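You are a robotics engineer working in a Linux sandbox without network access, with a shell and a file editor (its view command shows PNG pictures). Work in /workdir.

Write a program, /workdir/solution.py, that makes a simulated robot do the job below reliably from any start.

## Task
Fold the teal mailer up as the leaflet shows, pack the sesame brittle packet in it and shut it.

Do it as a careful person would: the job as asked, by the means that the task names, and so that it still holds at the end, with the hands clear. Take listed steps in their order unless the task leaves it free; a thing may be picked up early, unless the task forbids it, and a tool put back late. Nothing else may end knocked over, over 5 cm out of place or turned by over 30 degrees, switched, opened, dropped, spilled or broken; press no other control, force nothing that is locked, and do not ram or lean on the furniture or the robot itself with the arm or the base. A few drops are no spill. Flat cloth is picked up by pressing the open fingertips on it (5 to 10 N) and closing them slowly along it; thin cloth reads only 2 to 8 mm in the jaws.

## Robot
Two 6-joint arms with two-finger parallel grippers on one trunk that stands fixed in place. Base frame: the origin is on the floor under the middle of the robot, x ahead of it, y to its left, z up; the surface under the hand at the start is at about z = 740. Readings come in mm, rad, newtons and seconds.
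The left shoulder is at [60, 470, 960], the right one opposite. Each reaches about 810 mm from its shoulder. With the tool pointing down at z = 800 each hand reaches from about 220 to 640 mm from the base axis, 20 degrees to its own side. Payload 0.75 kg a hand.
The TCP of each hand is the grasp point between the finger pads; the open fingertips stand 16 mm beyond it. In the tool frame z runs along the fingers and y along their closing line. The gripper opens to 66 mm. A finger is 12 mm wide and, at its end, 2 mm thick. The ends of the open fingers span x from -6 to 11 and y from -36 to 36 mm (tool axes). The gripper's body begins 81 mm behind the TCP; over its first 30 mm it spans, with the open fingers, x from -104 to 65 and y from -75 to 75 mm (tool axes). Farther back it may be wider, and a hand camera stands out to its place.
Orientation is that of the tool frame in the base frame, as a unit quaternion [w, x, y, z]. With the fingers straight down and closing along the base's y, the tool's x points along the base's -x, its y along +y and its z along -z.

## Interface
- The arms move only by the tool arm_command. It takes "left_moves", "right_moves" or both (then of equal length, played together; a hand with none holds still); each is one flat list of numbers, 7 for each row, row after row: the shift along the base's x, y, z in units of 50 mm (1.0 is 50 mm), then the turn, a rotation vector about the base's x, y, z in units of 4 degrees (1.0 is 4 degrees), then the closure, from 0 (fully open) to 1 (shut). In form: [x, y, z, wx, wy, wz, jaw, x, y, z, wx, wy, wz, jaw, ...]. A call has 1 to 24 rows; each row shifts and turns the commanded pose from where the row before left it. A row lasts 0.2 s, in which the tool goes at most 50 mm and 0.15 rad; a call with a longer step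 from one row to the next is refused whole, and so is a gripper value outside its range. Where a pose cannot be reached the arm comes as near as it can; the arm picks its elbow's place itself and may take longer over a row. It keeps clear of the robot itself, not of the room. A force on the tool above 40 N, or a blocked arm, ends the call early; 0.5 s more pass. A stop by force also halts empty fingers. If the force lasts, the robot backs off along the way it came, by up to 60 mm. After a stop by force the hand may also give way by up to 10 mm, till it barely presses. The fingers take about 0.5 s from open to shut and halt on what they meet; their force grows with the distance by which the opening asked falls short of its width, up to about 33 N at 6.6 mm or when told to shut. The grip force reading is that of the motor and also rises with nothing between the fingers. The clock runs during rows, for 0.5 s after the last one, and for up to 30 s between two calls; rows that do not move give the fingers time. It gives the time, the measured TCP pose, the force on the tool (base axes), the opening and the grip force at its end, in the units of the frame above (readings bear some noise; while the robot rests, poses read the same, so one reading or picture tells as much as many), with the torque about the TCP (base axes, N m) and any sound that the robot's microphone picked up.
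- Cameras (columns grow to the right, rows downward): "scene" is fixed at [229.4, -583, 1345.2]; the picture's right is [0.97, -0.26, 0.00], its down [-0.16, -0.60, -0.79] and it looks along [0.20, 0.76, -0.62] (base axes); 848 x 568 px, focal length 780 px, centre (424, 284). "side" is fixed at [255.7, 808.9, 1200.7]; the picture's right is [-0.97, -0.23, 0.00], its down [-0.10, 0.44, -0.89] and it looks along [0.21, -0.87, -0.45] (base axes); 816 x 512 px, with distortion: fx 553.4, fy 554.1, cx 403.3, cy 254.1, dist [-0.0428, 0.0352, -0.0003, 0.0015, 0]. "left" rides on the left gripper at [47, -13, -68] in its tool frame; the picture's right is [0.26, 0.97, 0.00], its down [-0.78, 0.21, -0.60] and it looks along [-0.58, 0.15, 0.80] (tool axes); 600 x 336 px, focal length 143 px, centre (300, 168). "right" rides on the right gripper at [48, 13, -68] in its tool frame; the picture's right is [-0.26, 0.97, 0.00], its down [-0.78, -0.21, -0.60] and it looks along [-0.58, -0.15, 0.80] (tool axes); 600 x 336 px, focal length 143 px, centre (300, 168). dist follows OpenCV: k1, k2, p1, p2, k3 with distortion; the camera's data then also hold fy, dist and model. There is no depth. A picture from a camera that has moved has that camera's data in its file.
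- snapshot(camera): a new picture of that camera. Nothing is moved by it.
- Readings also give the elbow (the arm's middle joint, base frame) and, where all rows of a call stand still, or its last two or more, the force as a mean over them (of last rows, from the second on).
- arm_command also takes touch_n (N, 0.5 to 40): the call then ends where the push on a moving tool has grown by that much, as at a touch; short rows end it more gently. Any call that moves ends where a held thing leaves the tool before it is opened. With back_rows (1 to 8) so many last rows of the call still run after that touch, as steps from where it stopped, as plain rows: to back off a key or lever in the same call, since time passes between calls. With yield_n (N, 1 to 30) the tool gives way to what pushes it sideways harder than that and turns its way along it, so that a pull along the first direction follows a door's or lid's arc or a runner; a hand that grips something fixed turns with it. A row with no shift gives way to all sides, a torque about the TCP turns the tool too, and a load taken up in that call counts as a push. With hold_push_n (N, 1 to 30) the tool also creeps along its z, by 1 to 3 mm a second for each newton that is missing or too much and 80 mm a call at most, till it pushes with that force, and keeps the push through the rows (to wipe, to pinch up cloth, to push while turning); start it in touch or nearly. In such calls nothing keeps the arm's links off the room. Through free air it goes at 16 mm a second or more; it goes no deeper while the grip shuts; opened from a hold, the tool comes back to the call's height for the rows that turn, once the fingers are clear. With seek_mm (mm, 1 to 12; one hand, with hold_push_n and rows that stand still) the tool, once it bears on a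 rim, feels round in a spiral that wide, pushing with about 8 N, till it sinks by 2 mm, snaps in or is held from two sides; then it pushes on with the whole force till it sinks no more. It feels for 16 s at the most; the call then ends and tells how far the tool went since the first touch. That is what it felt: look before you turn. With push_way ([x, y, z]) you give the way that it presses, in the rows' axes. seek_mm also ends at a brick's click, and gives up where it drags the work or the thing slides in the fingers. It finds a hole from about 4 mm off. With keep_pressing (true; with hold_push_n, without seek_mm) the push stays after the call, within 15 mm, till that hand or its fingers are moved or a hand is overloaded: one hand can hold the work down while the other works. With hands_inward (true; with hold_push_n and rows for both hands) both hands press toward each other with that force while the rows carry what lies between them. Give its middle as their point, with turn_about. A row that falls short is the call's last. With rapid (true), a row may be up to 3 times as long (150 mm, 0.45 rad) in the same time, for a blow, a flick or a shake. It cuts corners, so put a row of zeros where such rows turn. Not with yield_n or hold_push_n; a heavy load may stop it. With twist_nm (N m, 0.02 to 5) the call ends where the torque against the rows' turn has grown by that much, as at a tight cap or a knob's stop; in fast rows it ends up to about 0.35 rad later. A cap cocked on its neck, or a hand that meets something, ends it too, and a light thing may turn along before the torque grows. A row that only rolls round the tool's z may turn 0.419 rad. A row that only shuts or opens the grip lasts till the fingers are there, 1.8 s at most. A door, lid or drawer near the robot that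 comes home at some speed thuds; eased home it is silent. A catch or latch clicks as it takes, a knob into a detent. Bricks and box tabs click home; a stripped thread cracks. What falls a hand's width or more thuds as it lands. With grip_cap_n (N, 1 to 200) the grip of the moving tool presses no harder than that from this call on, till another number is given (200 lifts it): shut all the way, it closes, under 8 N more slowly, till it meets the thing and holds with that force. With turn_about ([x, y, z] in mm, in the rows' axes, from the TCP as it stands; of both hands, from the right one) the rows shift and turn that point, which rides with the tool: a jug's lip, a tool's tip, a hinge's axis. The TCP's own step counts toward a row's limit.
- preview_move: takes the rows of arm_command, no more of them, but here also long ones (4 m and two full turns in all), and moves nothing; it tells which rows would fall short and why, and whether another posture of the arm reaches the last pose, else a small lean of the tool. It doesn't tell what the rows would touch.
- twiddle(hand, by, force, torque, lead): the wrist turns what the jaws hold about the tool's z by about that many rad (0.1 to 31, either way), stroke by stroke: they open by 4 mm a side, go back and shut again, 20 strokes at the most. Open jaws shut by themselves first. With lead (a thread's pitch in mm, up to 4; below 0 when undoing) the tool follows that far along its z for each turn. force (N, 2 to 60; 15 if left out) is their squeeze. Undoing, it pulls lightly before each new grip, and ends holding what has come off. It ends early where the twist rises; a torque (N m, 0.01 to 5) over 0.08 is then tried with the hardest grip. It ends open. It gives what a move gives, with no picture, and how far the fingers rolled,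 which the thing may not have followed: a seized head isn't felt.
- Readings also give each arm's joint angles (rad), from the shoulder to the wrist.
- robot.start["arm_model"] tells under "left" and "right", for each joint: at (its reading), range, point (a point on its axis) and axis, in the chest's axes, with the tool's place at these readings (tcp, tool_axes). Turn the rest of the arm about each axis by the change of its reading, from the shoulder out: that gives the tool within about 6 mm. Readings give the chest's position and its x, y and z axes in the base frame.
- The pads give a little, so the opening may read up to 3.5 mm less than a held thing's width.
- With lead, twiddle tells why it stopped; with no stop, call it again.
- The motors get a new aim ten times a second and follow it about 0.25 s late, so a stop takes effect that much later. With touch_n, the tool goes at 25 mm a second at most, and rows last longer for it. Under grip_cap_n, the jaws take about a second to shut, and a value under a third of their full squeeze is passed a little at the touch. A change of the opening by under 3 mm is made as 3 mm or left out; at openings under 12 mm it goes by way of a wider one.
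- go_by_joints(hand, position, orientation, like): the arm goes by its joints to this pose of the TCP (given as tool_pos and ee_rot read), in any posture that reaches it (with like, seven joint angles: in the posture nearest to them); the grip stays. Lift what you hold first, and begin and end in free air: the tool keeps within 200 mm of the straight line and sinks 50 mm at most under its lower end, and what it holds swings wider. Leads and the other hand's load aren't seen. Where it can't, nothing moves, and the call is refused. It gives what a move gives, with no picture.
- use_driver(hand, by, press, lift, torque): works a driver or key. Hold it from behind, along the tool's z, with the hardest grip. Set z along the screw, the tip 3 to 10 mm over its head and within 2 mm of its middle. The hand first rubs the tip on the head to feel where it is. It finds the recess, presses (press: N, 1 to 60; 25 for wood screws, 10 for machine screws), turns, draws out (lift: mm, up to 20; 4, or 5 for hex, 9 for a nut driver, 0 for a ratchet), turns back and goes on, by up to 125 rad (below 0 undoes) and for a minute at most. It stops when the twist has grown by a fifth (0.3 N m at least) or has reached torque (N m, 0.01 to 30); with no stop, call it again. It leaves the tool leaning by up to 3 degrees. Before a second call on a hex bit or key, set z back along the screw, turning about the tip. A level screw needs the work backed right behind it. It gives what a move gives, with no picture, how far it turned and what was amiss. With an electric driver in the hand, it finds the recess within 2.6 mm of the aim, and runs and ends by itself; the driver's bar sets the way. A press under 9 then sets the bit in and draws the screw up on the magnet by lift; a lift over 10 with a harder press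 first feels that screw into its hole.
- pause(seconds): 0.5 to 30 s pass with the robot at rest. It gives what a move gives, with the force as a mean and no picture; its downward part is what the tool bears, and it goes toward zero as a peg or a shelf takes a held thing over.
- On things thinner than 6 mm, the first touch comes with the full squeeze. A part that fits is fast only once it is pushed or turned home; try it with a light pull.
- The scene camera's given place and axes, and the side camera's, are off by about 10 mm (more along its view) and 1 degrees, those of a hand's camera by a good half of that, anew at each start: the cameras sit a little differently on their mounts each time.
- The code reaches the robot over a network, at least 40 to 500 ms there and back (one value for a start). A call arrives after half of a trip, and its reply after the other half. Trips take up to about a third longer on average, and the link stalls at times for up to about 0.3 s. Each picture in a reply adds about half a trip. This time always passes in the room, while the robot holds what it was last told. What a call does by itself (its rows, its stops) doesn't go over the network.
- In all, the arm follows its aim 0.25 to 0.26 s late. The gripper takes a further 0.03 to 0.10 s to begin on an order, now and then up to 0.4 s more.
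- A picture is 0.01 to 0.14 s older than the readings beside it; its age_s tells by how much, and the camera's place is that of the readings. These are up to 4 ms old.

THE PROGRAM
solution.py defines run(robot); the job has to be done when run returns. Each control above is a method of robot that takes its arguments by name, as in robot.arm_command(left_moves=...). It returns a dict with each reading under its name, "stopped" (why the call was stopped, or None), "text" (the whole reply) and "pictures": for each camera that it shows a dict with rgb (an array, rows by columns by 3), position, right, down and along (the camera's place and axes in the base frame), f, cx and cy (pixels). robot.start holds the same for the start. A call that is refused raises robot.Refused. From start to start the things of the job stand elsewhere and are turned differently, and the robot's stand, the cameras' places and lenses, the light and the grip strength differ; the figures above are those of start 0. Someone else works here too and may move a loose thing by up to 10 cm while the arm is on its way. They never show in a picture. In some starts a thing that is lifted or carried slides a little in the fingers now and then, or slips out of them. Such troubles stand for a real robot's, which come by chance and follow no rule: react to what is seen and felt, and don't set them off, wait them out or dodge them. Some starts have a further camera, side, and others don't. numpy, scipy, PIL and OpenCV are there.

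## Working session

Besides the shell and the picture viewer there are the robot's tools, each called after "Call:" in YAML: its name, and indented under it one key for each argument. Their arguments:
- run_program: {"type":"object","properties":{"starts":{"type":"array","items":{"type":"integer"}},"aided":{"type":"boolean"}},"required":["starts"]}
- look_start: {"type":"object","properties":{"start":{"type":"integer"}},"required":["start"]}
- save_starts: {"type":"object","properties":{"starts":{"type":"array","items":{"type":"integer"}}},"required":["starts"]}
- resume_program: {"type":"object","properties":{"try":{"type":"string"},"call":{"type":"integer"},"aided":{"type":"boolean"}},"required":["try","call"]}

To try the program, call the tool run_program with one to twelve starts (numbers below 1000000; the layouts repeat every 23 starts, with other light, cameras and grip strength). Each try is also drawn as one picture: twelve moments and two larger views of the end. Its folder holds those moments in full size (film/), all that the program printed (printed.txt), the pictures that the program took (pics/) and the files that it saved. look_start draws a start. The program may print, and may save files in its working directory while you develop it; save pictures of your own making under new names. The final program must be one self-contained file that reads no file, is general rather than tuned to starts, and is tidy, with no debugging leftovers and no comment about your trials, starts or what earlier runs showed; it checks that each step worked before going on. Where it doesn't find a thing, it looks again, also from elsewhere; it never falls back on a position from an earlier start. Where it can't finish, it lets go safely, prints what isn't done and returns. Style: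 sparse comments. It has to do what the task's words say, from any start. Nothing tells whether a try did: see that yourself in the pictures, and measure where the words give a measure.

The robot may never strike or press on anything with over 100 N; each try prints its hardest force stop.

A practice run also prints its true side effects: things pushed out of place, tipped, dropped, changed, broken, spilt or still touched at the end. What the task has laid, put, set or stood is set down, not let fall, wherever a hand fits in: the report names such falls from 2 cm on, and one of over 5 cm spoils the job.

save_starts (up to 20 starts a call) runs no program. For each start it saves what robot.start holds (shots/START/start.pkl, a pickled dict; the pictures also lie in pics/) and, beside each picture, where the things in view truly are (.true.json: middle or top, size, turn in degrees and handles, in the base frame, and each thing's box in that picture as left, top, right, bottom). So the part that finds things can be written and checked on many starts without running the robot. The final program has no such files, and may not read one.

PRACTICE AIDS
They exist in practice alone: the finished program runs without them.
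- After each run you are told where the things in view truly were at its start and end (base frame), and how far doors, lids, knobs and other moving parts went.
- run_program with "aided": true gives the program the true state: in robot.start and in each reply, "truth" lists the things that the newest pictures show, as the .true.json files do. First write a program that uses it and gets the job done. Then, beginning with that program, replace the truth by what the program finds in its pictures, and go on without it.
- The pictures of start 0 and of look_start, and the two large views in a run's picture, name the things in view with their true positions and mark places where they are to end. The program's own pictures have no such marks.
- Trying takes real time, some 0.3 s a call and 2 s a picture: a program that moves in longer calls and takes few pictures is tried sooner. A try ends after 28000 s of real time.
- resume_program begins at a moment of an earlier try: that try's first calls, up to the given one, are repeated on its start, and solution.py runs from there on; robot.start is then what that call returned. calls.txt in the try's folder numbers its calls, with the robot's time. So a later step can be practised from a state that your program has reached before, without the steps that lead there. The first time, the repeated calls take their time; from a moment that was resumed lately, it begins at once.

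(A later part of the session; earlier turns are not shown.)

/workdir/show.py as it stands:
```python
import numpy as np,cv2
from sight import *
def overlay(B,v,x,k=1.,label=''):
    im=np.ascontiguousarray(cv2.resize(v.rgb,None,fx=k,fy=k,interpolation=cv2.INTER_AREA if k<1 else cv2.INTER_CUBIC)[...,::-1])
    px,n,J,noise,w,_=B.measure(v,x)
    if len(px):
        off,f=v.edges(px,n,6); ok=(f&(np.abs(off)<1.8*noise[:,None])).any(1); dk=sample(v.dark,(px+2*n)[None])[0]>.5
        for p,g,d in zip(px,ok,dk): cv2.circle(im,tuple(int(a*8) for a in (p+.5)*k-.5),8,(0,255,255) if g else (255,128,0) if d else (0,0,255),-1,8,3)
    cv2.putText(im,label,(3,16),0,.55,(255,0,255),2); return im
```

```bash
cd /workdir && sed -n 331,610p steps.py
```

```text
        self.belief.expect("front", max(self.angle("front"), 89), 3)
        self.note("clamped", hand)

    def unclamp(self, hand):
        here = self.local(hand)
        self.go(hand, (None, None, None, SLACK), (None, None, 0.5), (), ((*here[:2], 72),), ((here[0], -85, 85),),
                ((here[0] + 50 * self.side_of(hand), -80, 130),))
        self.belief.expect("front", self.angle("front") - 3, 5)
        self.belief.loosen(2)

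    def fold_ear(self, hand, name):
        s, back = self.side_of(hand), name == "back"
        hinge = Hinge((82.4 * s, self.wall(name, 30), 24), (s, 0, 0), (0, -1 if back else 1, 0))
        if back:
            way = [(-52, 54, 48, -10, 20), (-30, 42, 48, -10, 25), (0, 42, 40, -8, 35), (30, 42, 30, -10, 45),
                   (65, 42, 20, -10, 55), (100, 40, 18, -12, 62), (125, 40, 12, -20, 70), (144, 38, 12, -22, 70)]
        else:
            way = [(-35, 42, 18, -5, 82), (45, 40, 18, -5, 82), (120, 38, 18, -5, 82), (135, 38, 15, -2, 82)]
        way = [(a, r, (s * u, v, -90 - camera * s), 0, 2.5 * (a > 0)) for a, r, u, v, camera in way]
        self.enter(hand, hinge.at(*way[0][:2]), way[0][2], 1, TIP, height=110, via=(25 * s, 0))
        self.arc(hand, hinge, *way, step=12)
        self.robot.pause(seconds=4)
        self.note("ear over", hand)
        lean = way[-2][2]
        self.go(hand, *[(hinge.at(a, r) + [0, 0, z], lean, None, SLACK)
                        for a, r, z in ((128, 40, 0), (105, 44, 3), (88, 50, 14), (85, 54, 40))], step=12)
        self.go(hand, ((130 * s, -20, 110),))
        self.note("ear free", hand)
        self.expect({f"{hand.name} {name} ear": 88})
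        self.belief.expect("back", self.angle("back") - 3 * back, 4)

    def seat_ear(self, hand):
        """Press the back ear down onto the bottom, which draws the back wall upright."""
        s = self.side_of(hand)
        point = np.array([82 * s, 18, 38])
        self.enter(hand, point, (8 * s, -20, -90), 0.4, TIP, height=120, clear=32, via=(0, -15))
        self.go(hand, (point,), (None, None, 1), (), (), step=8)
        self.go(hand, (point - [0, 8, 5], None, None, (0, -5, -5)), step=3)
        self.note("seated", hand)
        self.go(hand, (self.local(hand), None, None, SLACK), (None, None, 0.5), (), (point + [0, -12, 45],),
                ((140 * s, -10, 110),))
        self.belief.expect("back", 88, 3)

    def raise_side(self, hand, holder):
        """Get a fingertip under the side flap while the other hand lifts the box's front, and raise the flap."""
        s, grip = self.side_of(hand), holder.at()
        foot = Hinge((85.9 * s, -16, 0), (s, 0, 0), camera=-90, aside=(0, 2))
        top = Hinge((82.5 * s, -10, 54), (s, 0, 0), camera=-90, aside=(0, -10))
        self.enter(hand, foot.at(0, 126), foot.lean(26), 1 - 42 / 66, foot.outer_tip(42))
        lift = (20 if self.angle(holder.name + " inner") > 90 else 24) + 2 * self.again
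        self.move(holder, (grip, None, None, SLACK), (grip - DOWN * lift,), step=6)
        self.note("lifted", holder)
        self.slip_under(hand, foot, 112, 26, 5)
        self.move(holder, (grip - DOWN * 2,), step=6)
        self.press(holder, 11)
        self.note("lowered", holder)
        self.arc(hand, foot, (3, 105, 26, 0, 0.5), (15, 102.5, 26, 1, 2), (27, 99, 26, 1, 2.5), step=10)
        self.note("side 27", hand)
        self.arc(hand, foot, (45, 90, 20, 0, 2.5), (85, 88, 15, 0, 2.5))
        self.note("side 85", hand)
        self.arc(hand, top, (100, 40, 15, 0, 4), (150, 40, 15, 0, 5.5))
        self.note("top 150", hand)
        self.arc(hand, top, (135, 40, 15, 0, 0), (90, 42, 15, 0, 0), (30, 48, 15, 0, 0), (10, 70, 15, 0, 0))
        self.note("side free", hand)
        self.go(hand, (top.at(10, 70) + [0, 0, 60],))
        self.expect({hand.name + " outer": 47, hand.name + " top": 27})
        self.belief.expect(hand.name + " inner", 4, 3)

    def lock_side(self, hand):
        """Roll the inner wall over with one finger while the other holds the outer wall to the ears, and pinch."""
        s = self.side_of(hand)
        top = Hinge((82 * s, -6, 54), (s, 0, 0), camera=-90, aside=(0, -15))
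        hand.tip, way = TIP, []
        for angle, radius, lean, around, outer in (
                (15, 75, 15, 0, None), (50, 45, 15, 2, None), (90, 38, 15, 3, None), (130, 36, 17, 4, None), (163, 35, 20, 5, None),
                (166, 42, 20, 5, 85), (200, 40, 14, 6, 85), (220, 42, 9, 5, 86), (240, 43, 4, 2, 86), (250, 42, 2, 0, 86)):
            inner, (c, sin) = top.at(angle, radius), cos_sin(lean)
            opening = (outer - s * inner[0]) / c if outer else 64
            way.append((inner + opening / 2 * np.array([s * c, 0, -sin]), top.lean(lean), 1 - opening / 66,
                        top.force(angle, 0, around) - top.out * (4 if outer else 0)))
        if sum(self.angle(hand.name + hinge) for hinge in (" outer", " top", " inner")) > 115:
            # The inner wall already hangs over, so the outer finger has to stand the outer wall up first.
            way[:5] = [(np.array([u * s, -6, 51]), top.lean(22), 0.03, SLACK) for u in (145, 120, 100, 80, 62)]
        self.go(hand, (way[0][0] + [0, 0, 55], *way[0][1:]), way[0])
        self.go(hand, *way[1:5], step=12)
        self.note("roll 163", hand)
        self.go(hand, way[5], (), step=5)
        self.note("roll 166", hand)
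        self.go(hand, *way[6:8], step=5)
        self.note("roll 220", hand)
        self.go(hand, *way[8:], step=4)
        self.note("roll 255", hand)
        clicks = self.clicks
        for _ in range(2):
            self.go(hand, *[(((86 - max(opening, 8) / 2) * s, -6, z), None, 1 - opening / 66, (-2 * s, 0, 0))
                            for opening, z in ((20, 18), (15, 21), (10, 25), (0, 29))], (), step=3, grip_cap_n=200)
            self.note(f"pinched {hand.opening}", hand)
            self.bear(hand, hand.at(), DOWN * 10)
            self.go(hand, (), (), grip_cap_n=11)
            self.go(hand, (self.local(hand) - [0, 0, 8], None, None, DOWN * 18), step=3)
            self.note(f"wiped {hand.opening}", hand)
            if self.clicks > clicks:
                break
            self.go(hand, (self.local(hand), None, 1 - 20 / 66, SLACK), ())
        self.go(hand, (self.local(hand), None, 0.8, SLACK), (None, None, 0.6), (), ((90 * s, -20, 100),), grip_cap_n=200)
        self.note("side done", hand)

    def hold_lid(self, hand):
        """Pinch the lid through its tuck flap, stand it upright and press the box down by it."""
        s = self.side_of(hand)
        lid = Hinge((32 * s, 54, 54.3), (0, 1, 0), camera=-90 - 90 * s, aside=(28 * s, 0))
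        rest = 90 + self.angle("lid")
        upright = max(rest, 86)
        self.enter(hand, lid.at(rest, 153), lid.lean(-8), 0, TIP, height=lid.at(rest, 153)[2] + 28, clear=18)
        self.go(hand, (lid.at(rest, 135),), step=12)
        self.arc(hand, lid, (rest, 135, -8, 0, 0), (upright + 8 * (rest < upright), 132, 90 - upright, 0, 0))
        self.go(hand, (lid.at(upright, 125), None, 0.6), (lid.at(upright, 86),), (None, None, 1), (), (), step=10)
        self.note("lid pinched", hand)
        self.press(hand, 14)
        depth = self.local(hand)[2] - 54.3
        self.arc(hand, lid, (upright, depth, 90 - upright, 14, 0), (UPRIGHT, depth, 90 - UPRIGHT, 14, 2), step=6)
        self.note("lid held", hand)
        self.belief.expect("lid", UPRIGHT - 90, 4)
        self.belief.loosen(3)

    def release_lid(self, hand):
        here = self.local(hand)
        self.go(hand, (here, None, None, SLACK), (here + [0, 8, 0], None, 0.3), (), (here + [0, 14, 85],),
                (here + [90 * self.side_of(hand), 0, 95],), step=15)
        self.belief.expect("lid", -4, 6)
        self.belief.loosen(3)

    def fold_wing(self, hand):
        """Lead the wing round with the front finger, then pinch it to the lid against the rear one."""
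        s, (c, sin) = self.side_of(hand), cos_sin(UPRIGHT)
        wing = Hinge((74.5 * s, 54 + 70 * c, 54.3 + 70 * sin), (s, 0, 0), (0, -sin, c))
        axes, way = (33 * s, 90 - UPRIGHT, 90 - 90 * s), []
        for angle, radius, around, opening in ((-48, 38, 0, 30), (-15, 28, 1, 30), (20, 27, 3, 45), (55, 28, 5, 55),
                                               (90, 29, 7, 55), (110, 30, 5, 34), (125, 32, 2, 28), (140, 35, 0, 23),
                                               (152, 38, 0, 17)):
            way.append((wing.at(angle, radius) - wing.up * opening / 2, axes, 1 - opening / 66, wing.force(angle, 0, around)))
        self.enter(hand, way[0][0], axes, way[0][2], TIP * [0, 1, 1], height=190, clear=32)
        self.go(hand, way[0], step=12)
        self.go(hand, *way[1:], step=8)
        self.note(f"wing over {hand.opening}", hand)
        self.robot.pause(seconds=4)
        self.go(hand, *[(wing.at(angle, radius) - wing.up * opening / 2, None, 1 - opening / 66, SLACK)
                        for angle, radius, opening in ((135, 31, 32), (110, 26, 42), (80, 24, 46), (55, 28, 46))], step=10)
        self.go(hand, (self.local(hand) + [60 * s, 0, 60],))
        self.note("wing free", hand)
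        self.expect({hand.name + " wing": 92})

    def tilt_lid(self, hand, angle):
        s, here = self.side_of(hand), self.local(hand)
        lid, depth = Hinge((32 * s, 54, 54.3), (0, 1, 0), camera=-90 - 90 * s, aside=(28 * s, 0)), here[2] - 54.3
        self.arc(hand, lid, (UPRIGHT, depth, 90 - UPRIGHT, 14, 0), (angle, depth, 90 - angle, 14, 0), step=6)
        self.belief.expect("lid", angle - 92, 4)
        self.belief.loosen(3)

    def crease_tuck(self, hand, angle):
        """Slide the pinch up to the tuck flap and keep that upright while the lid is laid back."""
        s = self.side_of(hand)
        lid = Hinge((25 * s, 54, 54.3), (0, 1, 0), camera=-90 - 90 * s, aside=(23 * s, 0))

        def grip(angle, lean, depth=16):
            return lid.at(angle, 104.6) + depth * lid.along(90 - lean), lid.lean(lean)
        self.go(hand, (self.local(hand), None, None, SLACK), (None, None, 0.65), (), grip(angle, 90 - angle),
                (None, None, 1), (), ())
        self.note("tuck pinched", hand)
        for angle, lean in ((65, 0), (50, -11), (35, -20), (20, -24), (10, -24)):
            self.go(hand, (*grip(angle, lean), None, lid.force(angle, 0, -3)), step=8)
            self.note(f"tuck {angle}", hand)
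        self.robot.pause(seconds=3)
        self.go(hand, (*grip(25, -22), None, SLACK), grip(45, -18), (None, None, 0.2), (), grip(45, -18, 75), step=10)
        self.note("tuck free", hand)
        self.go(hand, ((150 * s, 60, 200),))
        self.expect({"lid": -45, "tuck": 57})

    def raise_lid(self):
        """Push the lid forward from behind, then stand the fingertips against the back wall."""
        hand, rest = self.left, 90 + self.angle("lid")
        lid = Hinge((0, 56, 54.3), (0, 1, 0), camera=180)
        self.enter(hand, lid.at(rest, 82) + [0, 32, -12], lid.lean(54), 1, TIP, height=150, clear=0, via=(0, 35))
        self.arc(hand, lid, (rest - 12, 86, 54, 0, 0), (rest, 82, 54, 0, 1.5), (101, 84, 54, 0, 3.5))
        self.note("lid forward", hand)
        self.robot.pause(seconds=4)
        self.arc(hand, lid, (99, 84, 54, 0, 0), (68, 75, 54, 0, 0))
        self.go(hand, ((0, 90, 50),))
        self.note("lid free", hand)
        self.expect({"lid": -4, "tuck": self.angle("tuck") - 3})

    def back_up(self):
        """Stand the left fingertips against the back wall."""
        hand, axes = self.left, (0, 54, 180)
        if np.linalg.norm(self.local(hand) - (0, 90, 50)) > 30:
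            self.enter(hand, (0, 90, 50), axes, 1, TIP, height=150, clear=0, via=(0, 60))
        self.go(hand, ((0, 70, 42), axes), ((0, 52, 42),), step=5)
        self.note("backed", self.left)

    def shut(self):
        """Lead the lid down by its tuck flap, squeeze that under between both fingers and press the lid home."""
        hand, lean = self.right, -20
        lid = Hinge((0, 54, 54.3), (0, 1, 0), camera=180)
        across = lid.along(-lean)

        def station(angle, tuck, slack, inward=0, around=0, above=0):
            front = lid.at(angle, 104.6) + 28 * lid.along(angle + tuck) + (1.4 + above) * lid.along(angle + tuck - 90)
            normal = lid.along(angle - 90)
            opening = max((1.4 - (front - lid.point) @ normal) / (across @ normal) + slack, 46 if slack > 5 else 0)
            return front + across * opening / 2, None, 1 - opening / 66, lid.force(angle + 15, inward, around)
        first = station(90 + self.angle("lid"), self.angle("tuck"), 15, above=10)
        self.enter(hand, first[0], lid.lean(lean), first[2], TIP, height=225, clear=10, via=(0, -25))
        rest, tuck = 90 + self.angle("lid"), self.angle("tuck")
        way = ((100, tuck + 6, 15, 1, 1.5), (115, 75, 15, 3, 2), (130, 85, 8, 6, 2.5), (143, 90, 0, 6, 3))
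        for point in ((rest, tuck, 15), *(point for point in way if point[0] > rest),
                      (145, 114, -1, 8, 3), (152, 114, -1, 8, 3.5), (160, 112, -1, 8, 4)):
            self.go(hand, station(*point), step=5)
            self.note(f"shut {point[0]:.0f} {hand.opening}", hand)
        rear = self.local(hand) + across * hand.opening / 2
        for point, opening, force in ((rear[1:], 50, 4), ((-12, 79), 60, 4), ((-12, 66), 60, 7), ((-12, 55), 60, 10)):
            self.go(hand, ((0, *point) - lid.along(8) * opening / 2, lid.lean(-8), 1 - opening / 66, DOWN * force), step=5)
            self.note(f"down", hand)
        self.robot.pause(seconds=10)
        self.note("pressed", hand)
        self.go(hand, (self.local(hand), None, None, SLACK), (self.local(hand) + [0, -20, 80],), step=10)
        self.note("left", hand)
        self.go(self.left, ((0, 80, 50),), ((0, 130, 130),))
        self.robot.pause(seconds=10)
        self.belief.loosen(4)
        self.expect({"lid": 91, "tuck": 88}, 3)

    def slide(self, hand, goal):
        """Slide the box to a pose by the wall that the hand pinches."""
        point, axes = self.local(hand) * [1, 0, 1] + [0, -54, 3], about_z(-self.pose[2]) @ hand.aim()[1]
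        poses = between(self.pose, goal, 7)
        self.move(hand, *[(laid(pose, point), about_z(pose[2]) @ axes, None, SLACK) for pose in poses], step=12)
        self.belief.x[:3] = goal
        self.belief.loosen(6)
        self.note("slid", hand)

    def carry(self, goal):
        hand = self.right
        self.pinch_front(hand, 15, 20)
        self.slide(hand, goal)
        self.unclamp(hand)

    def drag(self, goal, near_edge):
        """Slide the flat blank to a pose under two fingertips; they creep on it, so they go a quarter farther."""
        poses = between(self.pose, goal, 6, 1.25)
        spots = self.belief.blank.inner_dots
        if self.angle("front") + self.angle("lid") > 4:
            spots = spots[np.abs(spots[:, 1]) < 32]
        tracks = np.array([laid(pose, spots) for pose in poses])[..., :2]
        middles = np.array([laid(pose, MIDDLE) for pose in poses])[:, None, :2]
        for hand in self.hands:
            aside = ((middles - tracks)[..., 1] * self.side_of(hand)).min(0)
            far = np.linalg.norm(tracks - hand.arm.points[0, :2], axis=2).max(0)
            merit = (np.minimum(aside, 125) - 0.4 * np.abs(tracks[..., 0] - max(390, near_edge + 70)).max(0)
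                     - 0.3 * np.maximum(far - 620, 0) - 5 * np.maximum(near_edge + 25 - tracks[..., 0], 0).max(0))
            best = merit.argmax()
            toward = np.r_[unit(hand.arm.points[0, :2] - tracks[:, best].mean(0)), 0]
            ends = [np.r_[point, TABLE + height] for point in tracks[[0, -1], best] for height in (0, 120)]
            lean = max((toward * degrees - [0, 6 * self.side_of(hand), 0] for degrees in range(0, 37, 6)),
                       key=lambda lean: min(10, *(hand.ease(tip, tool_axes(*lean[:2], 180)) for tip in ends)))
            lean = about_z(-self.pose[2]) @ lean
            self.enter(hand, spots[best] + [0, 0, 3], (*lean[:2], 180 - self.pose[2]), 1, TIP, height=80)
            self.go(hand, (spots[best] + [0, 0, 7],), step=6)
        for hand in self.hands:
            self.press(hand, 7)
        poses, paths = between(self.pose, goal, int(self.off(goal) / 8) + 4, 1.25), {}
        for hand in self.hands:
            track = np.array([laid(pose, self.local(hand)) for pose in poses])
            pulls = [3.5 * unit(d + 1e-6) + DOWN * 7 for d in np.diff(track, axis=0)]
            paths[hand] = hand.line([(p, None, None, f) for p, f in zip(track, pulls[:1] + pulls)], 50)
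        self.play(paths)
        self.belief.x[:3] = goal
        self.belief.loosen(10)
        self.note("dragged", hand)
        self.play({h: h.line([(h.at(), None, None, DOWN * 4), (h.at() - DOWN * 8, None, None, SLACK),
                              (h.at() - DOWN * 120,)], 20) for h in self.hands})
```

```bash
cd /workdir && cat job.py dev.py sol sm build.py
```

```text
from collections import namedtuple
from contextlib import suppress
from functools import partial
from itertools import product

from steps import *

PACKET = np.array([(u, v, 0) for u in (-52, -26, 0, 26, 52) for v in (-24, 24)])

BODY = np.array([(x, s * y, z) for s in (-1, 1)
                 for x, y, z in ((-104, 30, -97), (-35, 75, -97), (35, 75, -97), (65, 30, -74), (-32, 68, -70), (22, 68, -70))])

Step = namedtuple("Step", "what done station how hinges")


class Job(Folder):
    """Decides from what has been seen which step comes next, and where the mailer and the packet have to lie for it."""

    TRIES, TROUBLES = 7, 14

    def __init__(self, robot):
        super().__init__(robot)
        self.corner = self.packet = self.holding = None
        self.parked, self.packed, self.tries = False, False, {}

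    def other(self, hand):
        return self.left if hand is self.right else self.right

    def station(self, name):
        """Poses that both arms work well in, on the table and clear of what stands on the next one."""
        x, y = self.corner
        return np.array({"flat": (max(378, x + 75), min(max(50, y + 190), y + 340), -38),
                         "sides": (max(388, x + 74), min(max(40, y + 238), 120), -90),
                         "lid": (max(368, x + 70), max(5, y + 140), -90),
                         "shut": (max(375, x + 70), max(-15, y + 120), -15)}[name], float)

    def let_go(self):
        holding, self.holding = self.holding, None
        if holding:
            (self.unclamp if holding[1] == "wall" else self.release_lid)(holding[0])

    def hold_wall(self, hand):
        if self.holding != (hand, "wall"):
            self.let_go()
            self.clamp(hand)
            self.holding = (hand, "wall")

    def hold_by_lid(self, hand):
        if self.holding != (hand, "lid"):
            if self.angle("lid") < -15:
                self.hold_wall(self.other(hand))
            else:
                self.let_go()
            self.hold_lid(hand)
            self.let_go()
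            self.holding = (hand, "lid")

    def bring_to(self, name):
        goal = self.station(name)
        for _ in range(9):
            on_table = self.place([(-45, -60, 0), (45, -60, 0)])[:, 0].min() > self.corner[0] or name == "flat"
            if on_table and self.off(goal) < (14 if self.angle("front") < 14 else 32 if name == "flat" else 20):
                return
            self.let_go()
            if self.angle("front") < 60:
                self.drag(self.next_drag(goal), self.corner[0])
            else:
                self.carry(goal)
            self.inspect()
        raise Trouble("the mailer does not stay where it is put")

    def next_drag(self, goal):
        """Far turns are made in parts, and only where the blank has room to swing."""
        here, there, spin = laid(self.pose, MIDDLE), laid(goal, MIDDLE), wrap(goal[2] - self.pose[2])
        far = np.linalg.norm(there - here)
        spin = np.clip(spin, *np.array([-1, 1]) * np.interp(far, (25, 80), (45, 8)))
        middle, yaw = here + (there - here) * min(1, 110 / (far + 1e-9)), self.pose[2] + spin
        return np.r_[(middle - about_z(yaw) @ MIDDLE)[:2], yaw]

    def room(self, packet):
        """How far a packet would lie from all that the folding sweeps over."""
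        flat, sides, corners = self.station("flat"), self.station("sides"), laid(packet, PACKET)
        swept = [laid(flat, MIDDLE), laid(flat, (0, 0, 0)), laid(sides, (0, 0, 0))]
        room = (np.linalg.norm(corners[:, None] - swept, axis=2) - [222, 210, 215]).min()
        dragged = between(self.pose, [*flat[:2], self.pose[2]], 4)
        blank = np.concatenate([laid(pose, self.belief.blank.rim[::4]) for pose in dragged])
        return min(room, np.linalg.norm(corners[:, None] - blank, axis=2).min() - 12)

    def parking_place(self):
        x, y = self.corner
        places = []
        for place in np.mgrid[max(x + 50, 340):min(x + 420, 600):10, max(y - 30, -250):0:10, -135:1:45].reshape(3, -1).T:
            corners = laid(place, PACKET)
            room = min(self.room(place), corners[:, 0].min() - x - 10, corners[:, 1].min() - y + 60)
            merit = min(room, 22) - 0.02 * np.hypot(place[0] - 490, place[1] + 200) - 0.3 * max(y - place[1], 0)
            places.append((merit, tuple(place)))
        for _, place in sorted(places, reverse=True):
            if any(self.ease(place, flip, lean) > 3 for flip in (0, 180) for lean in (-8, 0, 8)):
                return np.array(place)
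        raise Trouble("there is no place for the packet")

    def grip(self, pose, flip, lean, height):
        """Tip and axes of the hand over a packet; it leans along the packet, toward its camera's side."""
        away = np.r_[pose[:2] - self.right.arm.points[0, :2], 0]
        tilt, axes = np.interp(np.linalg.norm(away), (580, 660), (0, 0.2)) * np.cross(DOWN, unit(away)), about_z(pose[2] + flip)
        if height < 100:
            tilt = axes[:, 0] * (tilt @ axes[:, 0])
        return np.array([*pose[:2], TABLE + height]), turn(tilt) @ axes @ tool_axes(lean, 0, 0)

    def ease(self, pose, flip, lean):
        """How well the arm reaches a grip, and how clear the hand stays of whatever stands on the next table."""
        grips = [self.grip(pose, flip, lean, height) for height in (13, 52, 115)]
        body = grips[0][0] + BODY @ grips[0][1].T
        clear = np.maximum(body[:, 1] - self.corner[1] + 70, body[:, 2] - TABLE - 98).min()
        for grip in grips:
            clear = min(clear, self.right.ease(*grip)) if clear > -10 else clear
        return clear

    def best_grip(self, start, goal):
        """The merit, the hand's half turns at both places and its lean, for the grip that suits them best."""
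        ways = list(product((0, 180), (0, 8, -8, 16, -16, 26, -26)))
        here, there = ({way: min(self.ease(pose, *way), 10) for way in ways} for pose in (start, goal))
        return max((here[a, lean] + there[b, lean] - 0.2 * abs(lean) - 0.015 * abs(wrap(start[2] + a - goal[2] - b)), a, b, lean)
                   for a, lean in ways for b in (0, 180))

    def see_packet(self, cameras, near, reach, least=0.52, floor=0):
        """The packet's pose, with the yaw nearest to that of the pose where it is looked for, or None."""
        score, pose = find_packet(self.views(cameras), near, reach, TABLE + floor + 26)
        self.note(f"packet seen {pose} {score:.2f}")
        return np.r_[pose[:2], near[2] + wrap(2 * (pose[2] - near[2])) / 2] if score > least else None

    def seek_packet(self):
        hand, (x, y) = self.right, self.corner
        hand.tip = TIP
        for spot, lean, least in (((330, -200, 990), -8, 0.7), ((430, y + 90, 950), -20, 0.66), ((400, y + 230, 970), -20, 0.62),
                                  ((370, y + 40, 950), -8, 0.55)):
            self.play({hand: hand.swing(np.array(spot), tool_axes(lean, -8, 180), 0)})
            self.packet = self.see_packet(self.cameras, (x + 240, y + 180, 0), (220, 270), least)
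            if self.packet is not None:
                return
        raise Trouble("the packet is nowhere to be seen")

    def draw_packet(self, pose):
        """Draw a packet that lies too far off for a grip toward the shoulder, under a fingertip."""
        hand = self.right
        toward = np.r_[unit(hand.arm.points[0, :2] - pose[:2]), 0]
        spot = max((laid(pose, (u, 0, 26)) for u in (-30, 0, 30)), key=lambda point: point @ toward)
        axes = tool_axes(*toward[:2] * 38, 180)
        self.play({hand: hand.swing(spot - DOWN * 70 + toward * 15, axes, 0)})
        self.packet = self.see_packet(["right"], pose, (110, 110))
        if self.packet is None or np.abs(self.packet - pose).max() > 12:
            return
        self.move(hand, (spot - DOWN * 25, None, 1), (spot - DOWN * 6,), step=8)
        self.press(hand, 4)
        self.move(hand, (hand.at() + toward * 90, tool_axes(*toward[:2] * 24, 180), None, DOWN * 4 + toward), step=10)
        self.move(hand, (hand.at() - DOWN * 8, None, None, SLACK), (hand.at() - DOWN * 90, None, 0), ())
        self.packet = self.see_packet(["right"], pose + toward * 80, (110, 110))

    def take_packet(self, goal):
        """Grip the packet in a way that also suits the goal; gives the hand's lean and the goal as the hand will lie there."""
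        hand = self.right
        hand.tip = TIP
        for _ in range(6):
            if self.packet is None:
                self.seek_packet()
            if self.in_box():
                raise Trouble("the packet lies in the box already")
            aim, self.packet = self.packet, None
            merit, flip, last, lean = self.best_grip(aim, goal)
            if merit < -5 and np.linalg.norm(aim[:2] - hand.arm.points[0, :2]) > 540:
                self.draw_packet(aim)
                continue
            self.play({hand: hand.swing(*self.grip(aim, flip, lean, 115), 0)})
            self.packet = self.see_packet(["right"], aim, (110, 110))
            if self.packet is not None and np.abs(self.packet - aim).max() < 25:
                self.move(hand, self.grip(self.packet, flip, lean, 52))
                closer = self.see_packet(["right"], self.packet, (12, 12))
                if closer is not None:
                    break
                self.move(hand, self.grip(self.packet, flip, lean, 115))
        else:
            raise Trouble("the packet is not where it was seen")
        self.packet = None
        self.move(hand, self.grip(closer, flip, lean, 36), self.grip(closer, flip, lean, 13), step=8)
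        self.move(hand, (None, None, 1), *[()] * 6, grip_cap_n=14)
        if not 42 < hand.opening < 52:
            raise Trouble("the packet is not in the fingers")
        self.carrying = True
        self.move(hand, self.grip(closer, flip, lean, 30), step=10)
        return partial(self.grip, flip=last, lean=lean)

    def lead_packet(self, tip, R):
        """Carry the packet low and level, rolling the wrist the way round that its joint allows."""
        hand = self.right
        here, axes = hand.aim()
        goal = hand.arm.posture(tip - R @ TIP, R)
        if goal is None:
            raise Trouble("the packet's place is out of reach")
        spin = np.degrees(rotvec(R @ axes.T)[2])
        roll = np.degrees((goal - hand.q)[[0, 5]] @ hand.arm.axes[[0, 5], 2])
        spin += 360 * round((roll - spin) / 360)
        rest = rotvec(R @ (about_z(spin) @ axes).T)
        self.move(hand, *[(here + (tip - here) * k, turn(rest * k) @ about_z(spin * k) @ axes) for k in np.linspace(0, 1, 5)[1:]])

    def put_packet(self, grip, goal, floor):
        hand = self.right
        self.move(hand, grip(goal, height=floor + 19), step=8)
        self.press(hand, 4)
        self.carrying = False
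        self.note(f"packet down {hand.opening}", hand)
        self.move(hand, (None, None, 0.15, SLACK), (), (), grip(goal, height=70), (*grip(goal, height=115), 0),
                  grip_cap_n=200)
        self.packet = self.see_packet(["right"], goal, (40, 40), floor=floor)

    def park_packet(self):
        place = self.parking_place()
        grip = self.take_packet(place)
        self.lead_packet(*grip(place, height=30))
        self.put_packet(grip, place, 0)
        self.parked = self.packet is not None and np.abs(self.packet - place).max() < 20

    def in_box(self):
        if self.packet is None or self.angle("front") < 60:
            return False
        u, v, _ = ((laid(self.packet, PACKET) - self.place((0, 0, 0))) @ about_z(self.pose[2])).T
        return np.abs(u).max() < 82 and np.abs(v).max() < 58

    def pack(self):
        hand = self.right
        self.let_go()
        if self.packet is None:
            self.seek_packet()
        if not self.in_box():
            pose, grip = self.pose, self.take_packet(self.pose)
            self.inspect()
            if self.off(pose) > 30:
                raise Trouble("the mailer has moved")
            inside = np.r_[self.place((0, -3, 0))[:2], self.pose[2]]
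            self.move(hand, (np.r_[hand.aim()[0][:2], TABLE + 86],))
            self.lead_packet(*grip(inside, height=86))
            self.move(hand, grip(inside, height=45))
            self.put_packet(grip, inside, 2.7)
            self.go(hand, ((30, -90, 130),))
        self.packed = self.in_box()

    def raise_walls(self):
        if self.angle("back") < 35:
            self.raise_back()
        else:
            self.come_behind()
        self.overfold_back()

    def tuck_ear(self, hand, name):
        self.hold_wall(self.other(hand))
        self.fold_ear(hand, name)

    def close_side(self, hand):
        self.hold_wall(self.other(hand))
        if self.angle(hand.name + " outer") < 30:
            if self.angle("back") < 86:
                self.seat_ear(hand)
            self.raise_side(hand, self.other(hand))
            return
        clicks, side = self.clicks, hand.name + " "
        try:
            self.lock_side(hand)
        finally:
            if self.clicks == clicks:
                self.expect({side + "outer": 60, side + "top": 55, side + "inner": 55}, 12)
            else:
                for hinge, angle in (("outer", 89.5), ("top", 82), ("inner", 97.5), ("front ear", 89.5), ("back ear", 89.5)):
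                    self.belief.fix(side + hinge, angle)
                for hinge in ("front", "back"):
                    self.belief.expect(hinge, 89.5, 1)

    def turn_wing(self, hand):
        self.hold_by_lid(self.other(hand))
        self.fold_wing(hand)

    def fold_tuck(self):
        self.hold_by_lid(self.left)
        self.tilt_lid(self.left, 80)
        self.clamp(self.right)
        self.holding = (self.right, "wall")
        self.crease_tuck(self.left, 80)
        self.let_go()

    def close_lid(self):
        if self.angle("lid") < -15:
            self.hold_wall(self.right)
            self.raise_lid()
            self.let_go()
            return
        self.let_go()
        self.back_up()
        self.shut()

    def steps_left(self):
        """The steps that are not done yet, in the leaflet's order."""
        angle, left, right = self.angle, self.left, self.right
        parked = self.parked or angle("front") > 14 or self.packet is not None and self.room(self.packet) > 0
        back_up = angle("back") > 66 and (angle("lid") < -12 or angle("right front ear") > 40)
        steps = [Step("the packet out of the way", parked, None, self.park_packet, []),
                 Step("the front wall creased", angle("front") > 14, "flat", self.crease_front, ["front", "lid"]),
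                 Step("the front wall up", angle("front") > 70, "flat", self.raise_front, ["front"]),
                 Step("the back wall up", back_up, "flat", self.raise_walls, ["back", "lid", "left back ear", "right back ear"])]
        for hand, wall in product((right, left), ("front", "back")):
            ear = f"{hand.name} {wall} ear"
            steps.append(Step(f"the {ear} in", angle(ear) > 72, "sides", partial(self.tuck_ear, hand, wall), [ear]))
        for hand in (left, right):
            outer, _, inner = hinges = [f"{hand.name} {part}" for part in ("outer", "top", "inner")]
            steps.append(Step(f"the {hand.name} side wall locked", angle(outer) > 86 and angle(inner) > 90, "sides",
                              partial(self.close_side, hand), hinges))
        for hand in (left, right):
            wing = hand.name + " wing"
            steps.append(Step(f"the {wing} folded", angle(wing) > 78, "lid", partial(self.turn_wing, hand), ["lid", wing]))
        steps += [Step("the tuck flap folded", angle("tuck") > 40, "lid", self.fold_tuck, ["lid", "tuck"]),
                  Step("the packet inside", self.packed, "shut", self.pack, []),
                  Step("the lid shut", angle("lid") > 86, "shut", self.close_lid, ["lid", "tuck"])]
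        return [step for step in steps if not step.done]

    def back_off(self):
        """Set down what is carried, let go of everything and take both hands up and away."""
        def set_down(hand):
            if carrying and hand is self.right and 42 < hand.opening < 52:
                self.move(hand, (np.r_[hand.at()[:2], TABLE + 19],), step=8, touch_n=12)
                self.press(hand, 4)

        def unclasp(hand):
            self.move(hand, (hand.at(), None, max(min(hand.jaw, 0.87 - hand.opening / 66), 0), SLACK), (), (), grip_cap_n=200)

        def draw_out(hand):
            self.move(hand, (hand.at() - hand.R[:, 2] * np.clip(930 - hand.at()[2], 5, 90),))

        def rise(hand):
            self.move(hand, (np.r_[0.9 * hand.at()[:2] + 0.1 * hand.arm.points[0, :2], max(hand.at()[2], 950)],))
        carrying, self.holding, self.carrying = self.carrying, None, False
        for hand in sorted(self.hands, key=lambda hand: np.linalg.norm(hand.push) > 9):
            for move in (set_down, unclasp, self.ease_off, draw_out, rise):
                with suppress(Trouble, self.robot.Refused):
                    move(hand)

    def seek_mailer(self):
        for shift in ((0, 0, 0), (60, -90, 0), (40, 90, 20)):
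            self.home(*self.hands, shift=shift)
            with suppress(Trouble):
                return self.inspect((190, 230), 180) if self.corner is None or any(shift) else self.inspect()
        raise Trouble("the mailer is nowhere to be seen")

    def survey(self):
        for hand in self.hands:
            self.ease_off(hand)
        self.corner = find_corner(self.seek_mailer(), self.pose)
        self.seek_packet()

    def work(self):
        """Do the first step that is not done and look at what came of it, again and again."""
        troubled, hinges = False, []
        for _ in range(self.TROUBLES):
            try:
                if troubled:
                    self.back_off()
                    self.doubt(hinges)
                    self.seek_mailer()
                if self.corner is None:
                    self.survey()
                while left := self.steps_left():
                    what, _, station, how, hinges = left[0]
                    self.again = self.tries.get(what, 0)
                    if self.again >= self.TRIES:
                        return
                    self.begin(what)
                    self.tries[what] = self.again + 1
                    if station:
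                        self.bring_to(station)
                    how()
                    self.inspect()
                return
            except (Trouble, self.robot.Refused, np.linalg.LinAlgError) as trouble:
                self.note(f"TROUBLE {trouble}")
                troubled = True
import sys,os,pickle,time,traceback; sys.path.insert(0,'/workdir')
from job import *
import job as jobmod
np.set_printoptions(precision=1,suppress=True,linewidth=200)
TRUE={'front wall':'front','back wall':'back','lid':'lid','tuck flap':'tuck',**{f'{w} {a}':f'{w} {b}' for w in HANDS for a,b in {'front ear':'front ear','back ear':'back ear','outer wall':'outer','wall top':'top','inner wall':'inner','lid wing':'wing'}.items()}}
AB={v:(v[0].upper() if v!='lid' else v) if ' ' not in v else ''.join(w[0] for w in v.split()[1:])+'-+'[v[0]=='r'] for v in TRUE.values()}
class Spy:
    def __init__(s,r,d): s.r=r; s.d=d; s.start=r.start; s.Refused=r.Refused
    def __getattr__(s,k):
        def f(*a,**kw):
            r=getattr(s.r,k)(*a,**kw); s.d.calls+=1; s.d.upd(r)
            ex=[l for l in r.get('text','').split('\n') if l and not l.startswith(('left_','right_','time','chest','left joints','right joints','stops so far'))]
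            if ex and k!='snapshot': s.d.P('  >',s.d.calls,ex)
            return r
        return f
class Stop(Exception): pass
class Dev(Job):
    TROUBLES=5; until=None; shown={}
    def __init__(s,robot,resume=None):
        s.fake=type(robot).__name__=='Fake'; log=open('log.txt','w'); s.calls=0; s.truth={}; s.upd(robot.start)
        if resume:
            import glob; C=[pickle.load(open(glob.glob(f'/workdir/runs/{run}*/ck{call:03d}.pkl')[0],'rb')) for run,call in resume]
            s.__dict__.update(min(C,key=lambda c:sum(np.linalg.norm(h.reading[0]-robot.start[h.name+'_tool_pos']) for h in c['hands']))); s.belief.blank=Blank(); s.tries={}; s.belief.__dict__.setdefault('free',np.ones(19))
            if s.fake: robot.restore(s)
        else: Job.__init__(s,robot)
        s.log=log; s.robot=Spy(robot,s); s.recs=[]; s.lags=[]; s.t0=time.process_time()
        if s.fake: robot.job=s
    def upd(s,r):
        for t in r.get('truth',[]): s.truth[t['name'].replace('teal mailer ','')]=t
    def P(s,*a): print(*a,file=s.log,flush=True)
    def true_pose(s):
        m=s.truth.get('teal mailer'); return np.array([*m['centre'][:2],m['yaw']],float) if m else np.zeros(3)
    def angles(s): return {TRUE[k]:v['now'] for k,v in s.truth.items() if k in TRUE and 'now' in v}
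    def note(s,tag,hand=None,fit=None):
        A=s.angles(); ch={k:v for k,v in A.items() if abs(v-s.shown.get(k,0))>1.9}; s.shown={**s.shown,**ch}; t=s.truth.get('teal mailer',{}).get('tilt')
        o=[s.calls,tag,' '.join(f'{AB[k]}={v:.0f}' for k,v in ch.items()),*(['tilt',t] if t else [])]
        if fit is not None:
            e=fit.x[:3]-s.true_pose(); e[2]=wrap(e[2])
            o+=[hand.name[0] if hand else '',f'{fit.share:.2f}/{fit.expected.sum():.0f}','@',*fit.x[:3].round().astype(int),'err',*e.round().astype(int),' '.join(f'!{AB[k]}{fit.x[s.belief.index(k)]:.0f}' for k,v in A.items() if abs(fit.x[s.belief.index(k)]-v)>4)]
        elif hand: o+=[s.local(hand),'F',s.net(hand),'max',*[int(np.linalg.norm(h.force)) for h in s.hands]]
        s.P(*o)
    def net(s,h): return (about_z(-s.pose[2])@h.force).round().astype(int)
    def views(s,cameras):
        V=Job.views(s,cameras)
        s.recs.append(dict(call=s.calls,cams=list(cameras),x=s.belief.x.copy(),cov=s.belief.cov.astype('f8'),doubts=dict(s.doubts),joints={h.name:h.joints for h in s.hands},mounts={h.name:h.mount for h in s.hands},pose=s.true_pose(),angle=s.angles(),stage=[f.name for f in traceback.extract_stack() if 'job.py' in f.filename or 'steps.py' in f.filename]))
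        pickle.dump(s.recs,open('recs.pkl','wb')); return V
    def begin(s,what):
        s.P('==',s.calls,what,'try',s.tries.get(what,0),f'cpu {time.process_time()-s.t0:.0f}',s.corner if len(s.tries)<2 else '')
        if not s.fake:
            b=s.belief.blank; s.belief.blank=None
            pickle.dump({k:v for k,v in s.__dict__.items() if k not in('robot','log','fake','recs','lags')},open(f'ck{s.calls:03d}.pkl','wb')); s.belief.blank=b
        if s.until and s.until in what or s.tries.get(what,0)>=s.most: raise Stop
    most=6
    def go_on(s,until=None):
        s.until=until
        try: s.work(); s.P('LEFT',[t.what for t in s.steps_left()])
        except Stop: s.P('STOP')
        s.P('END',s.calls,s.true_pose(),{AB[k]:round(v) for k,v in s.angles().items()},s.truth.get('sesame brittle packet',{}).get('centre'))
class Dry(Dev):
    def press(s,hand,force): s.move(hand,(hand.aim()[0]-[0,0,3],))
    def look(s,hand): pass
    def inspect(s,*a): s.doubts={}
    def survey(s):
        s.belief.x[:3]=s.true_pose(); s.home(*s.hands); s.corner=np.array(s.robot.r.corner,float); p=s.truth['sesame brittle packet']; s.packet=np.r_[p['centre'][:2],p['yaw']]
    def see_packet(s,cameras,near,*a,**k): return np.array(near,float)
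    def lock_side(s,h): Job.lock_side(s,h); s.clicks+=2
    def note(s,tag,*a):
        if 'TROUBLE' in tag: print(tag,[f'{x.name}:{x.lineno}' for x in traceback.extract_tb(sys.exc_info()[2])][1:-1]); raise Stop
def Make(robot,resume=None): return (Dry if type(robot).__name__=='Fake' else Dev)(robot,resume)
#!/bin/bash
# sol "until" run:call ...
U=$1; shift; L=""; for a in "$@"; do L="$L('${a%:*}',${a#*:}),"; done
printf "import sys; sys.path.insert(0,'/workdir')\nfrom dev import *\ndef run(robot):\n    Make(robot,[$L]).go_on('$U')\n" > /workdir/solution.py
#!/bin/bash
for R in /workdir/runs/$1*; do echo "#### $(basename $R)"; grep -E "TROUBLE|>|LEFT|STOP|doubt|try [1-9]" $R/log.txt | grep -Ev "stops so far|click, click|side wall locked try 1|lid shut try 1|held thing|doubt \['tuck'\]|doubt \['(left|right) wing'\] +[0-9./]+ @[^!]*$" | cut -c1-${2:-110} | head -${3:-7}; done
import re,ast,sys
head='''"""Fold the teal mailer as its leaflet shows, pack the sesame brittle packet in it and shut it."""

import re
from collections import namedtuple
from contextlib import suppress
from functools import partial
from itertools import product

import cv2
import numpy as np
from scipy.ndimage import maximum_filter
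from scipy.optimize import least_squares
from scipy.spatial.transform import Rotation
'''
consts,bodies=[],[]
for f in ('core','sight','steps','job'):
    L=[l for l in open(f+'.py').read().split('\n') if not re.match(r'(import|from) |\s+self\.(note|begin)\(',l)]
    s='\n'.join(L); k=re.search(r'^(def|class) ',s,re.M).start()
    consts.append(re.sub(r'\n\n+','\n',s[:k].strip())); bodies.append(s[k:].strip())
tail='''def run(robot):
    job = Job(robot)
    job.work()
    undone = [step.what for step in job.steps_left()] if job.corner is not None else ["the mailer found, folded, packed and shut"]
    job.back_off()
    with suppress(Trouble, robot.Refused):
        job.home(*job.hands)
    if undone:
        print("Not done:", "; ".join(undone))
'''
s=head+'\n'+'\n'.join(consts)+'\n\n\n'+'\n\n\n'.join(bodies)+'\n\n\n'+tail
s=s.replace(' as trouble:',':')
ast.parse(s); open(sys.argv[1] if len(sys.argv)>1 else 'solution.py','w').write(s)
print(len(s.split('\n')),'lines, longest',max(map(len,s.split('\n'))))
```

```bash
cd /workdir && cat rec.py mt.py pv.py tools.py; ls runs/067_start23008 runs/067_start23008/pics | head -40; ./sol "front wall up"
```

```text
"""rec.py RUN CALL... : refit recorded looks, draw overlays to tmp/m.png"""
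import sys,glob,pickle,json,os; sys.path.insert(0,'/workdir')
from show import *; from tools import montage; from PIL import Image
np.set_printoptions(precision=1,suppress=True,linewidth=200)
def load(run,call):
    d=glob.glob(f'/workdir/runs/{run}')[0]; R=pickle.load(open(d+'/recs.pkl','rb')); r=[r for r in R if r['call']==call][0]
    st=pickle.load(open('/workdir/shots/5/start.pkl','rb')); hands=[Hand(st,h) for h in HANDS]; B=Belief(hands); B.x,B.cov=r['x'].copy(),r['cov'].copy()
    for h in hands: h.mount=r['mounts'][h.name]
    k=sum(len(q['cams']) for q in R if q['call']<call); F=sorted(f for f in glob.glob(d+'/pics/*.png') if not os.path.basename(f).startswith('000')); V=[]
    for c,f in zip(r['cams'],F[k:]):
        assert c in f,(c,f); j=json.load(open(f[:-3]+'json')); j['rgb']=np.array(Image.open(f).convert('RGB')); v=View(c,j); v.joints=r['joints'].get(c); V.append(v)
    return B,V,r
if __name__=='__main__':
    ims=[]
    for call in map(int,sys.argv[2:]):
        B,V,r=load(sys.argv[1],call); fit=B.refine(V,B.x); print(call,r['stage'][-3:],'prior',B.x[:7],'fit',fit.x[:7],round(fit.share,2),'true',r['pose'],[round(r['angle'].get(k,0)) for k in('front','back','lid','tuck')])
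        ims+=[overlay(B,v,fit.x,600/v.rgb.shape[1],f'{call} {v.name}') for v in V]
    montage(ims,'/workdir/tmp/m.png',1,2)
import pickle,sys,glob; from sight import *
np.set_printoptions(precision=1,suppress=True,linewidth=200)
for s in sys.argv[1:]:
    st=pickle.load(open(f'shots/{s}/start.pkl','rb'))
    for n in HANDS:
        h=Hand(st,n); v=View(n,st['pictures'][n]); e0,a0=(v.eye-h.p)@h.R,h.R.T@v.axes; e,a=find_mount(h,v); print(s,n,e0,e-e0,np.degrees(rotvec(a@a0.T)),round(v.focal[0]),'teal',round(float(v.teal.mean()),3),'purity',np.round(100*np.percentile(v.purity[v.purity>0.15],[25,50,75])) if (v.purity>0.15).any() else '')
import sys; sys.path.insert(0,'/workdir')
from rec import *
ims=[]
for a in sys.argv[1:]:
    run,call=a.split(':'); B,V,r=load(run,int(call)); ims+=[cv2.resize(v.rgb[...,::-1],(600,int(600*v.rgb.shape[0]/v.rgb.shape[1]))) for v in V]
montage(ims,'/workdir/tmp/a.png',1,2)
import cv2, numpy as np, json, glob, os, sys
def montage(files, out, scale=1.0, cols=2, crop=None):
    ims=[]
    for f in files:
        im=cv2.imread(f) if isinstance(f,str) else f
        if crop: im=im[crop[1]:crop[3],crop[0]:crop[2]]
        im=cv2.resize(im,None,fx=scale,fy=scale,interpolation=cv2.INTER_CUBIC if scale>1 else cv2.INTER_AREA)
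        if isinstance(f,str): cv2.putText(im,os.path.basename(f)[:-4],(3,14),0,0.5,(0,255,255),1)
        ims.append(im)
    h=max(i.shape[0] for i in ims); w=max(i.shape[1] for i in ims)
    rows=(len(ims)+cols-1)//cols
    M=np.zeros((rows*h,cols*w,3),np.uint8)
    for k,i in enumerate(ims): M[k//cols*h:k//cols*h+i.shape[0],k%cols*w:k%cols*w+i.shape[1]]=i
    cv2.imwrite(out,M)
if __name__=='__main__':
    import argparse
    p=argparse.ArgumentParser(); p.add_argument('files',nargs='+'); p.add_argument('-s',type=float,default=1); p.add_argument('-c',type=int,default=2); p.add_argument('-x',default=None); p.add_argument('-o',default='/workdir/tmp/m.png')
    a=p.parse_args(); montage(a.files,a.o,a.s,a.c,[int(v) for v in a.x.split(',')] if a.x else None)
runs/067_start23008:
calls.txt
film
film.png
pics
printed.txt
solution.py

runs/067_start23008/pics:
000_left.json
000_left.png
000_right.json
000_right.png
000_scene.json
000_scene.png
000_side.json
000_side.png
004_scene.json
004_scene.png
005_right.json
005_right.png
006_left.json
006_left.png
007_side.json
007_side.png
009_scene.json
009_scene.png
010_right.json
010_right.png
011_left.json
011_left.png
012_side.json
012_side.png
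015_right.json
015_right.png
017_right.json
017_right.png
029_right.json
029_right.png
030_scene.json
```

Call:
run_program:
  starts: [23008]
  aided: true

```text
start 23008: the program ran to its end; ended at 129 s after 118 calls; force stops 0; side effects: none; picture: runs/069_start23008/film.png
truly, at the start (base frame, mm): teal mailer middle [406.0, 178.0, 741.0], turned -14.0 degrees; sesame brittle packet middle [336.0, -45.0, 753.0], turned 126.0 degrees; teal mailer inside top [407.0, 182.0, 743.0], turned -14.0 degrees; teal mailer left front ear middle [284.0, 127.0, 741.0], turned to -0.0 degrees (shut 90.0, open 0.0); teal mailer front wall middle [386.0, 100.0, 741.0], turned to 0.0 degrees (shut 90.0, open 0.0); teal mailer left outer wall middle [297.0, 205.0, 741.0], turned to -0.0 degrees (shut 90.0, open 0.0); teal mailer lid middle [445.0, 333.0, 741.0], turned to -0.0 degrees (shut 90.0, open 0.0); teal mailer right front ear middle [489.0, 75.0, 741.0], turned to -0.0 degrees (shut 90.0, open 0.0); teal mailer tuck flap middle [463.0, 406.0, 741.0], turned to -0.0 degrees (shut 90.0, open 0.0); teal mailer left wall top middle [268.0, 213.0, 741.0], turned to 0.0 degrees (shut 90.0, open 0.0); teal mailer left lid wing middle [354.0, 357.0, 741.0], turned to 0.0 degrees (shut 90.0, open 0.0); teal mailer left inner wall middle [239.0, 220.0, 741.0], turned to 0.0 degrees (shut 90.0, open 0.0); teal mailer back wall middle [426.0, 256.0, 741.0], turned to -0.0 degrees (shut 90.0, open 0.0); teal mailer right lid wing middle [536.0, 311.0, 741.0], turned to 0.0 degrees (shut 90.0, open 0.0); holder bar middle [385.0, 471.0, 750.0], turned -180.0 degrees; filter lever middle [286.0, -260.0, 749.0], turned -120.0 degrees
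truly, at the end (base frame, mm): teal mailer middle [376.0, 37.0, 741.0], turned -38.0 degrees; sesame brittle packet middle [558.0, -147.0, 753.0], turned 44.0 degrees; teal mailer inside top [378.0, 40.0, 743.0], turned -38.0 degrees; teal mailer tuck flap middle [517.0, 221.0, 768.0], turned to 1.4 degrees (shut 90.0, open 0.0); teal mailer right front ear middle [413.0, -89.0, 752.0], turned to 0.0 degrees (shut 90.0, open 0.0); teal mailer front wall middle [328.0, -25.0, 753.0], turned to 25.5 degrees (shut 90.0, open 0.0); teal mailer lid middle [472.0, 163.0, 754.0], turned to 8.2 degrees (shut 90.0, open 0.0); carbon cartridge middle [395.0, -265.0, 776.0], turned 90.0 degrees; teal mailer left lid wing middle [398.0, 220.0, 754.0], turned to 0.0 degrees (shut 90.0, open 0.0); teal mailer right lid wing middle [547.0, 106.0, 754.0], turned to 0.4 degrees (shut 90.0, open 0.0); teal mailer right outer wall middle [465.0, -32.0, 742.0], turned to 0.8 degrees (shut 90.0, open 0.0); leaflet middle [733.0, 196.0, 873.0], turned -91.0 degrees; filter lever middle [286.0, -260.0, 749.0], turned -120.0 degrees; teal mailer right wall top middle [488.0, -50.0, 742.0], turned to 0.0 degrees (shut 90.0, open 0.0); teal mailer right inner wall middle [512.0, -68.0, 743.0], turned to 0.0 degrees (shut 90.0, open 0.0); teal mailer left front ear middle [245.0, 40.0, 752.0], turned to 0.2 degrees (shut 90.0, open 0.0)
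truly, parts that move: teal mailer left front ear turns from 90 (shut) to 0 (open) degrees: -0 at the start, -0.1 to 0.8 on the way, 0.2 at the end; teal mailer front wall turns from 90 (shut) to 0 (open) degrees: 0 at the start, 0 to 54.6 on the way, 25.5 at the end; teal mailer left outer wall turns from 90 (shut) to 0 (open) degrees: -0 at the start, -0 to 2.8 on the way, 0.8 at the end; teal mailer lid turns from 90 (shut) to 0 (open) degrees: -0 at the start, -0 to 23.3 on the way, 8.2 at the end; teal mailer right front ear turns from 90 (shut) to 0 (open) degrees: -0 at the start, -0.7 to 0.1 on the way, 0 at the end; teal mailer tuck flap turns from 90 (shut) to 0 (open) degrees: -0 at the start, -0 to 7.3 on the way, 1.4 at the end; teal mailer left wall top turns from 90 (shut) to 0 (open) degrees: 0 at the start, 0 to 0 on the way, -0 at the end; teal mailer left lid wing turns from 90 (shut) to 0 (open) degrees: 0 at the start, 0 to 0.2 on the way, 0 at the end
```

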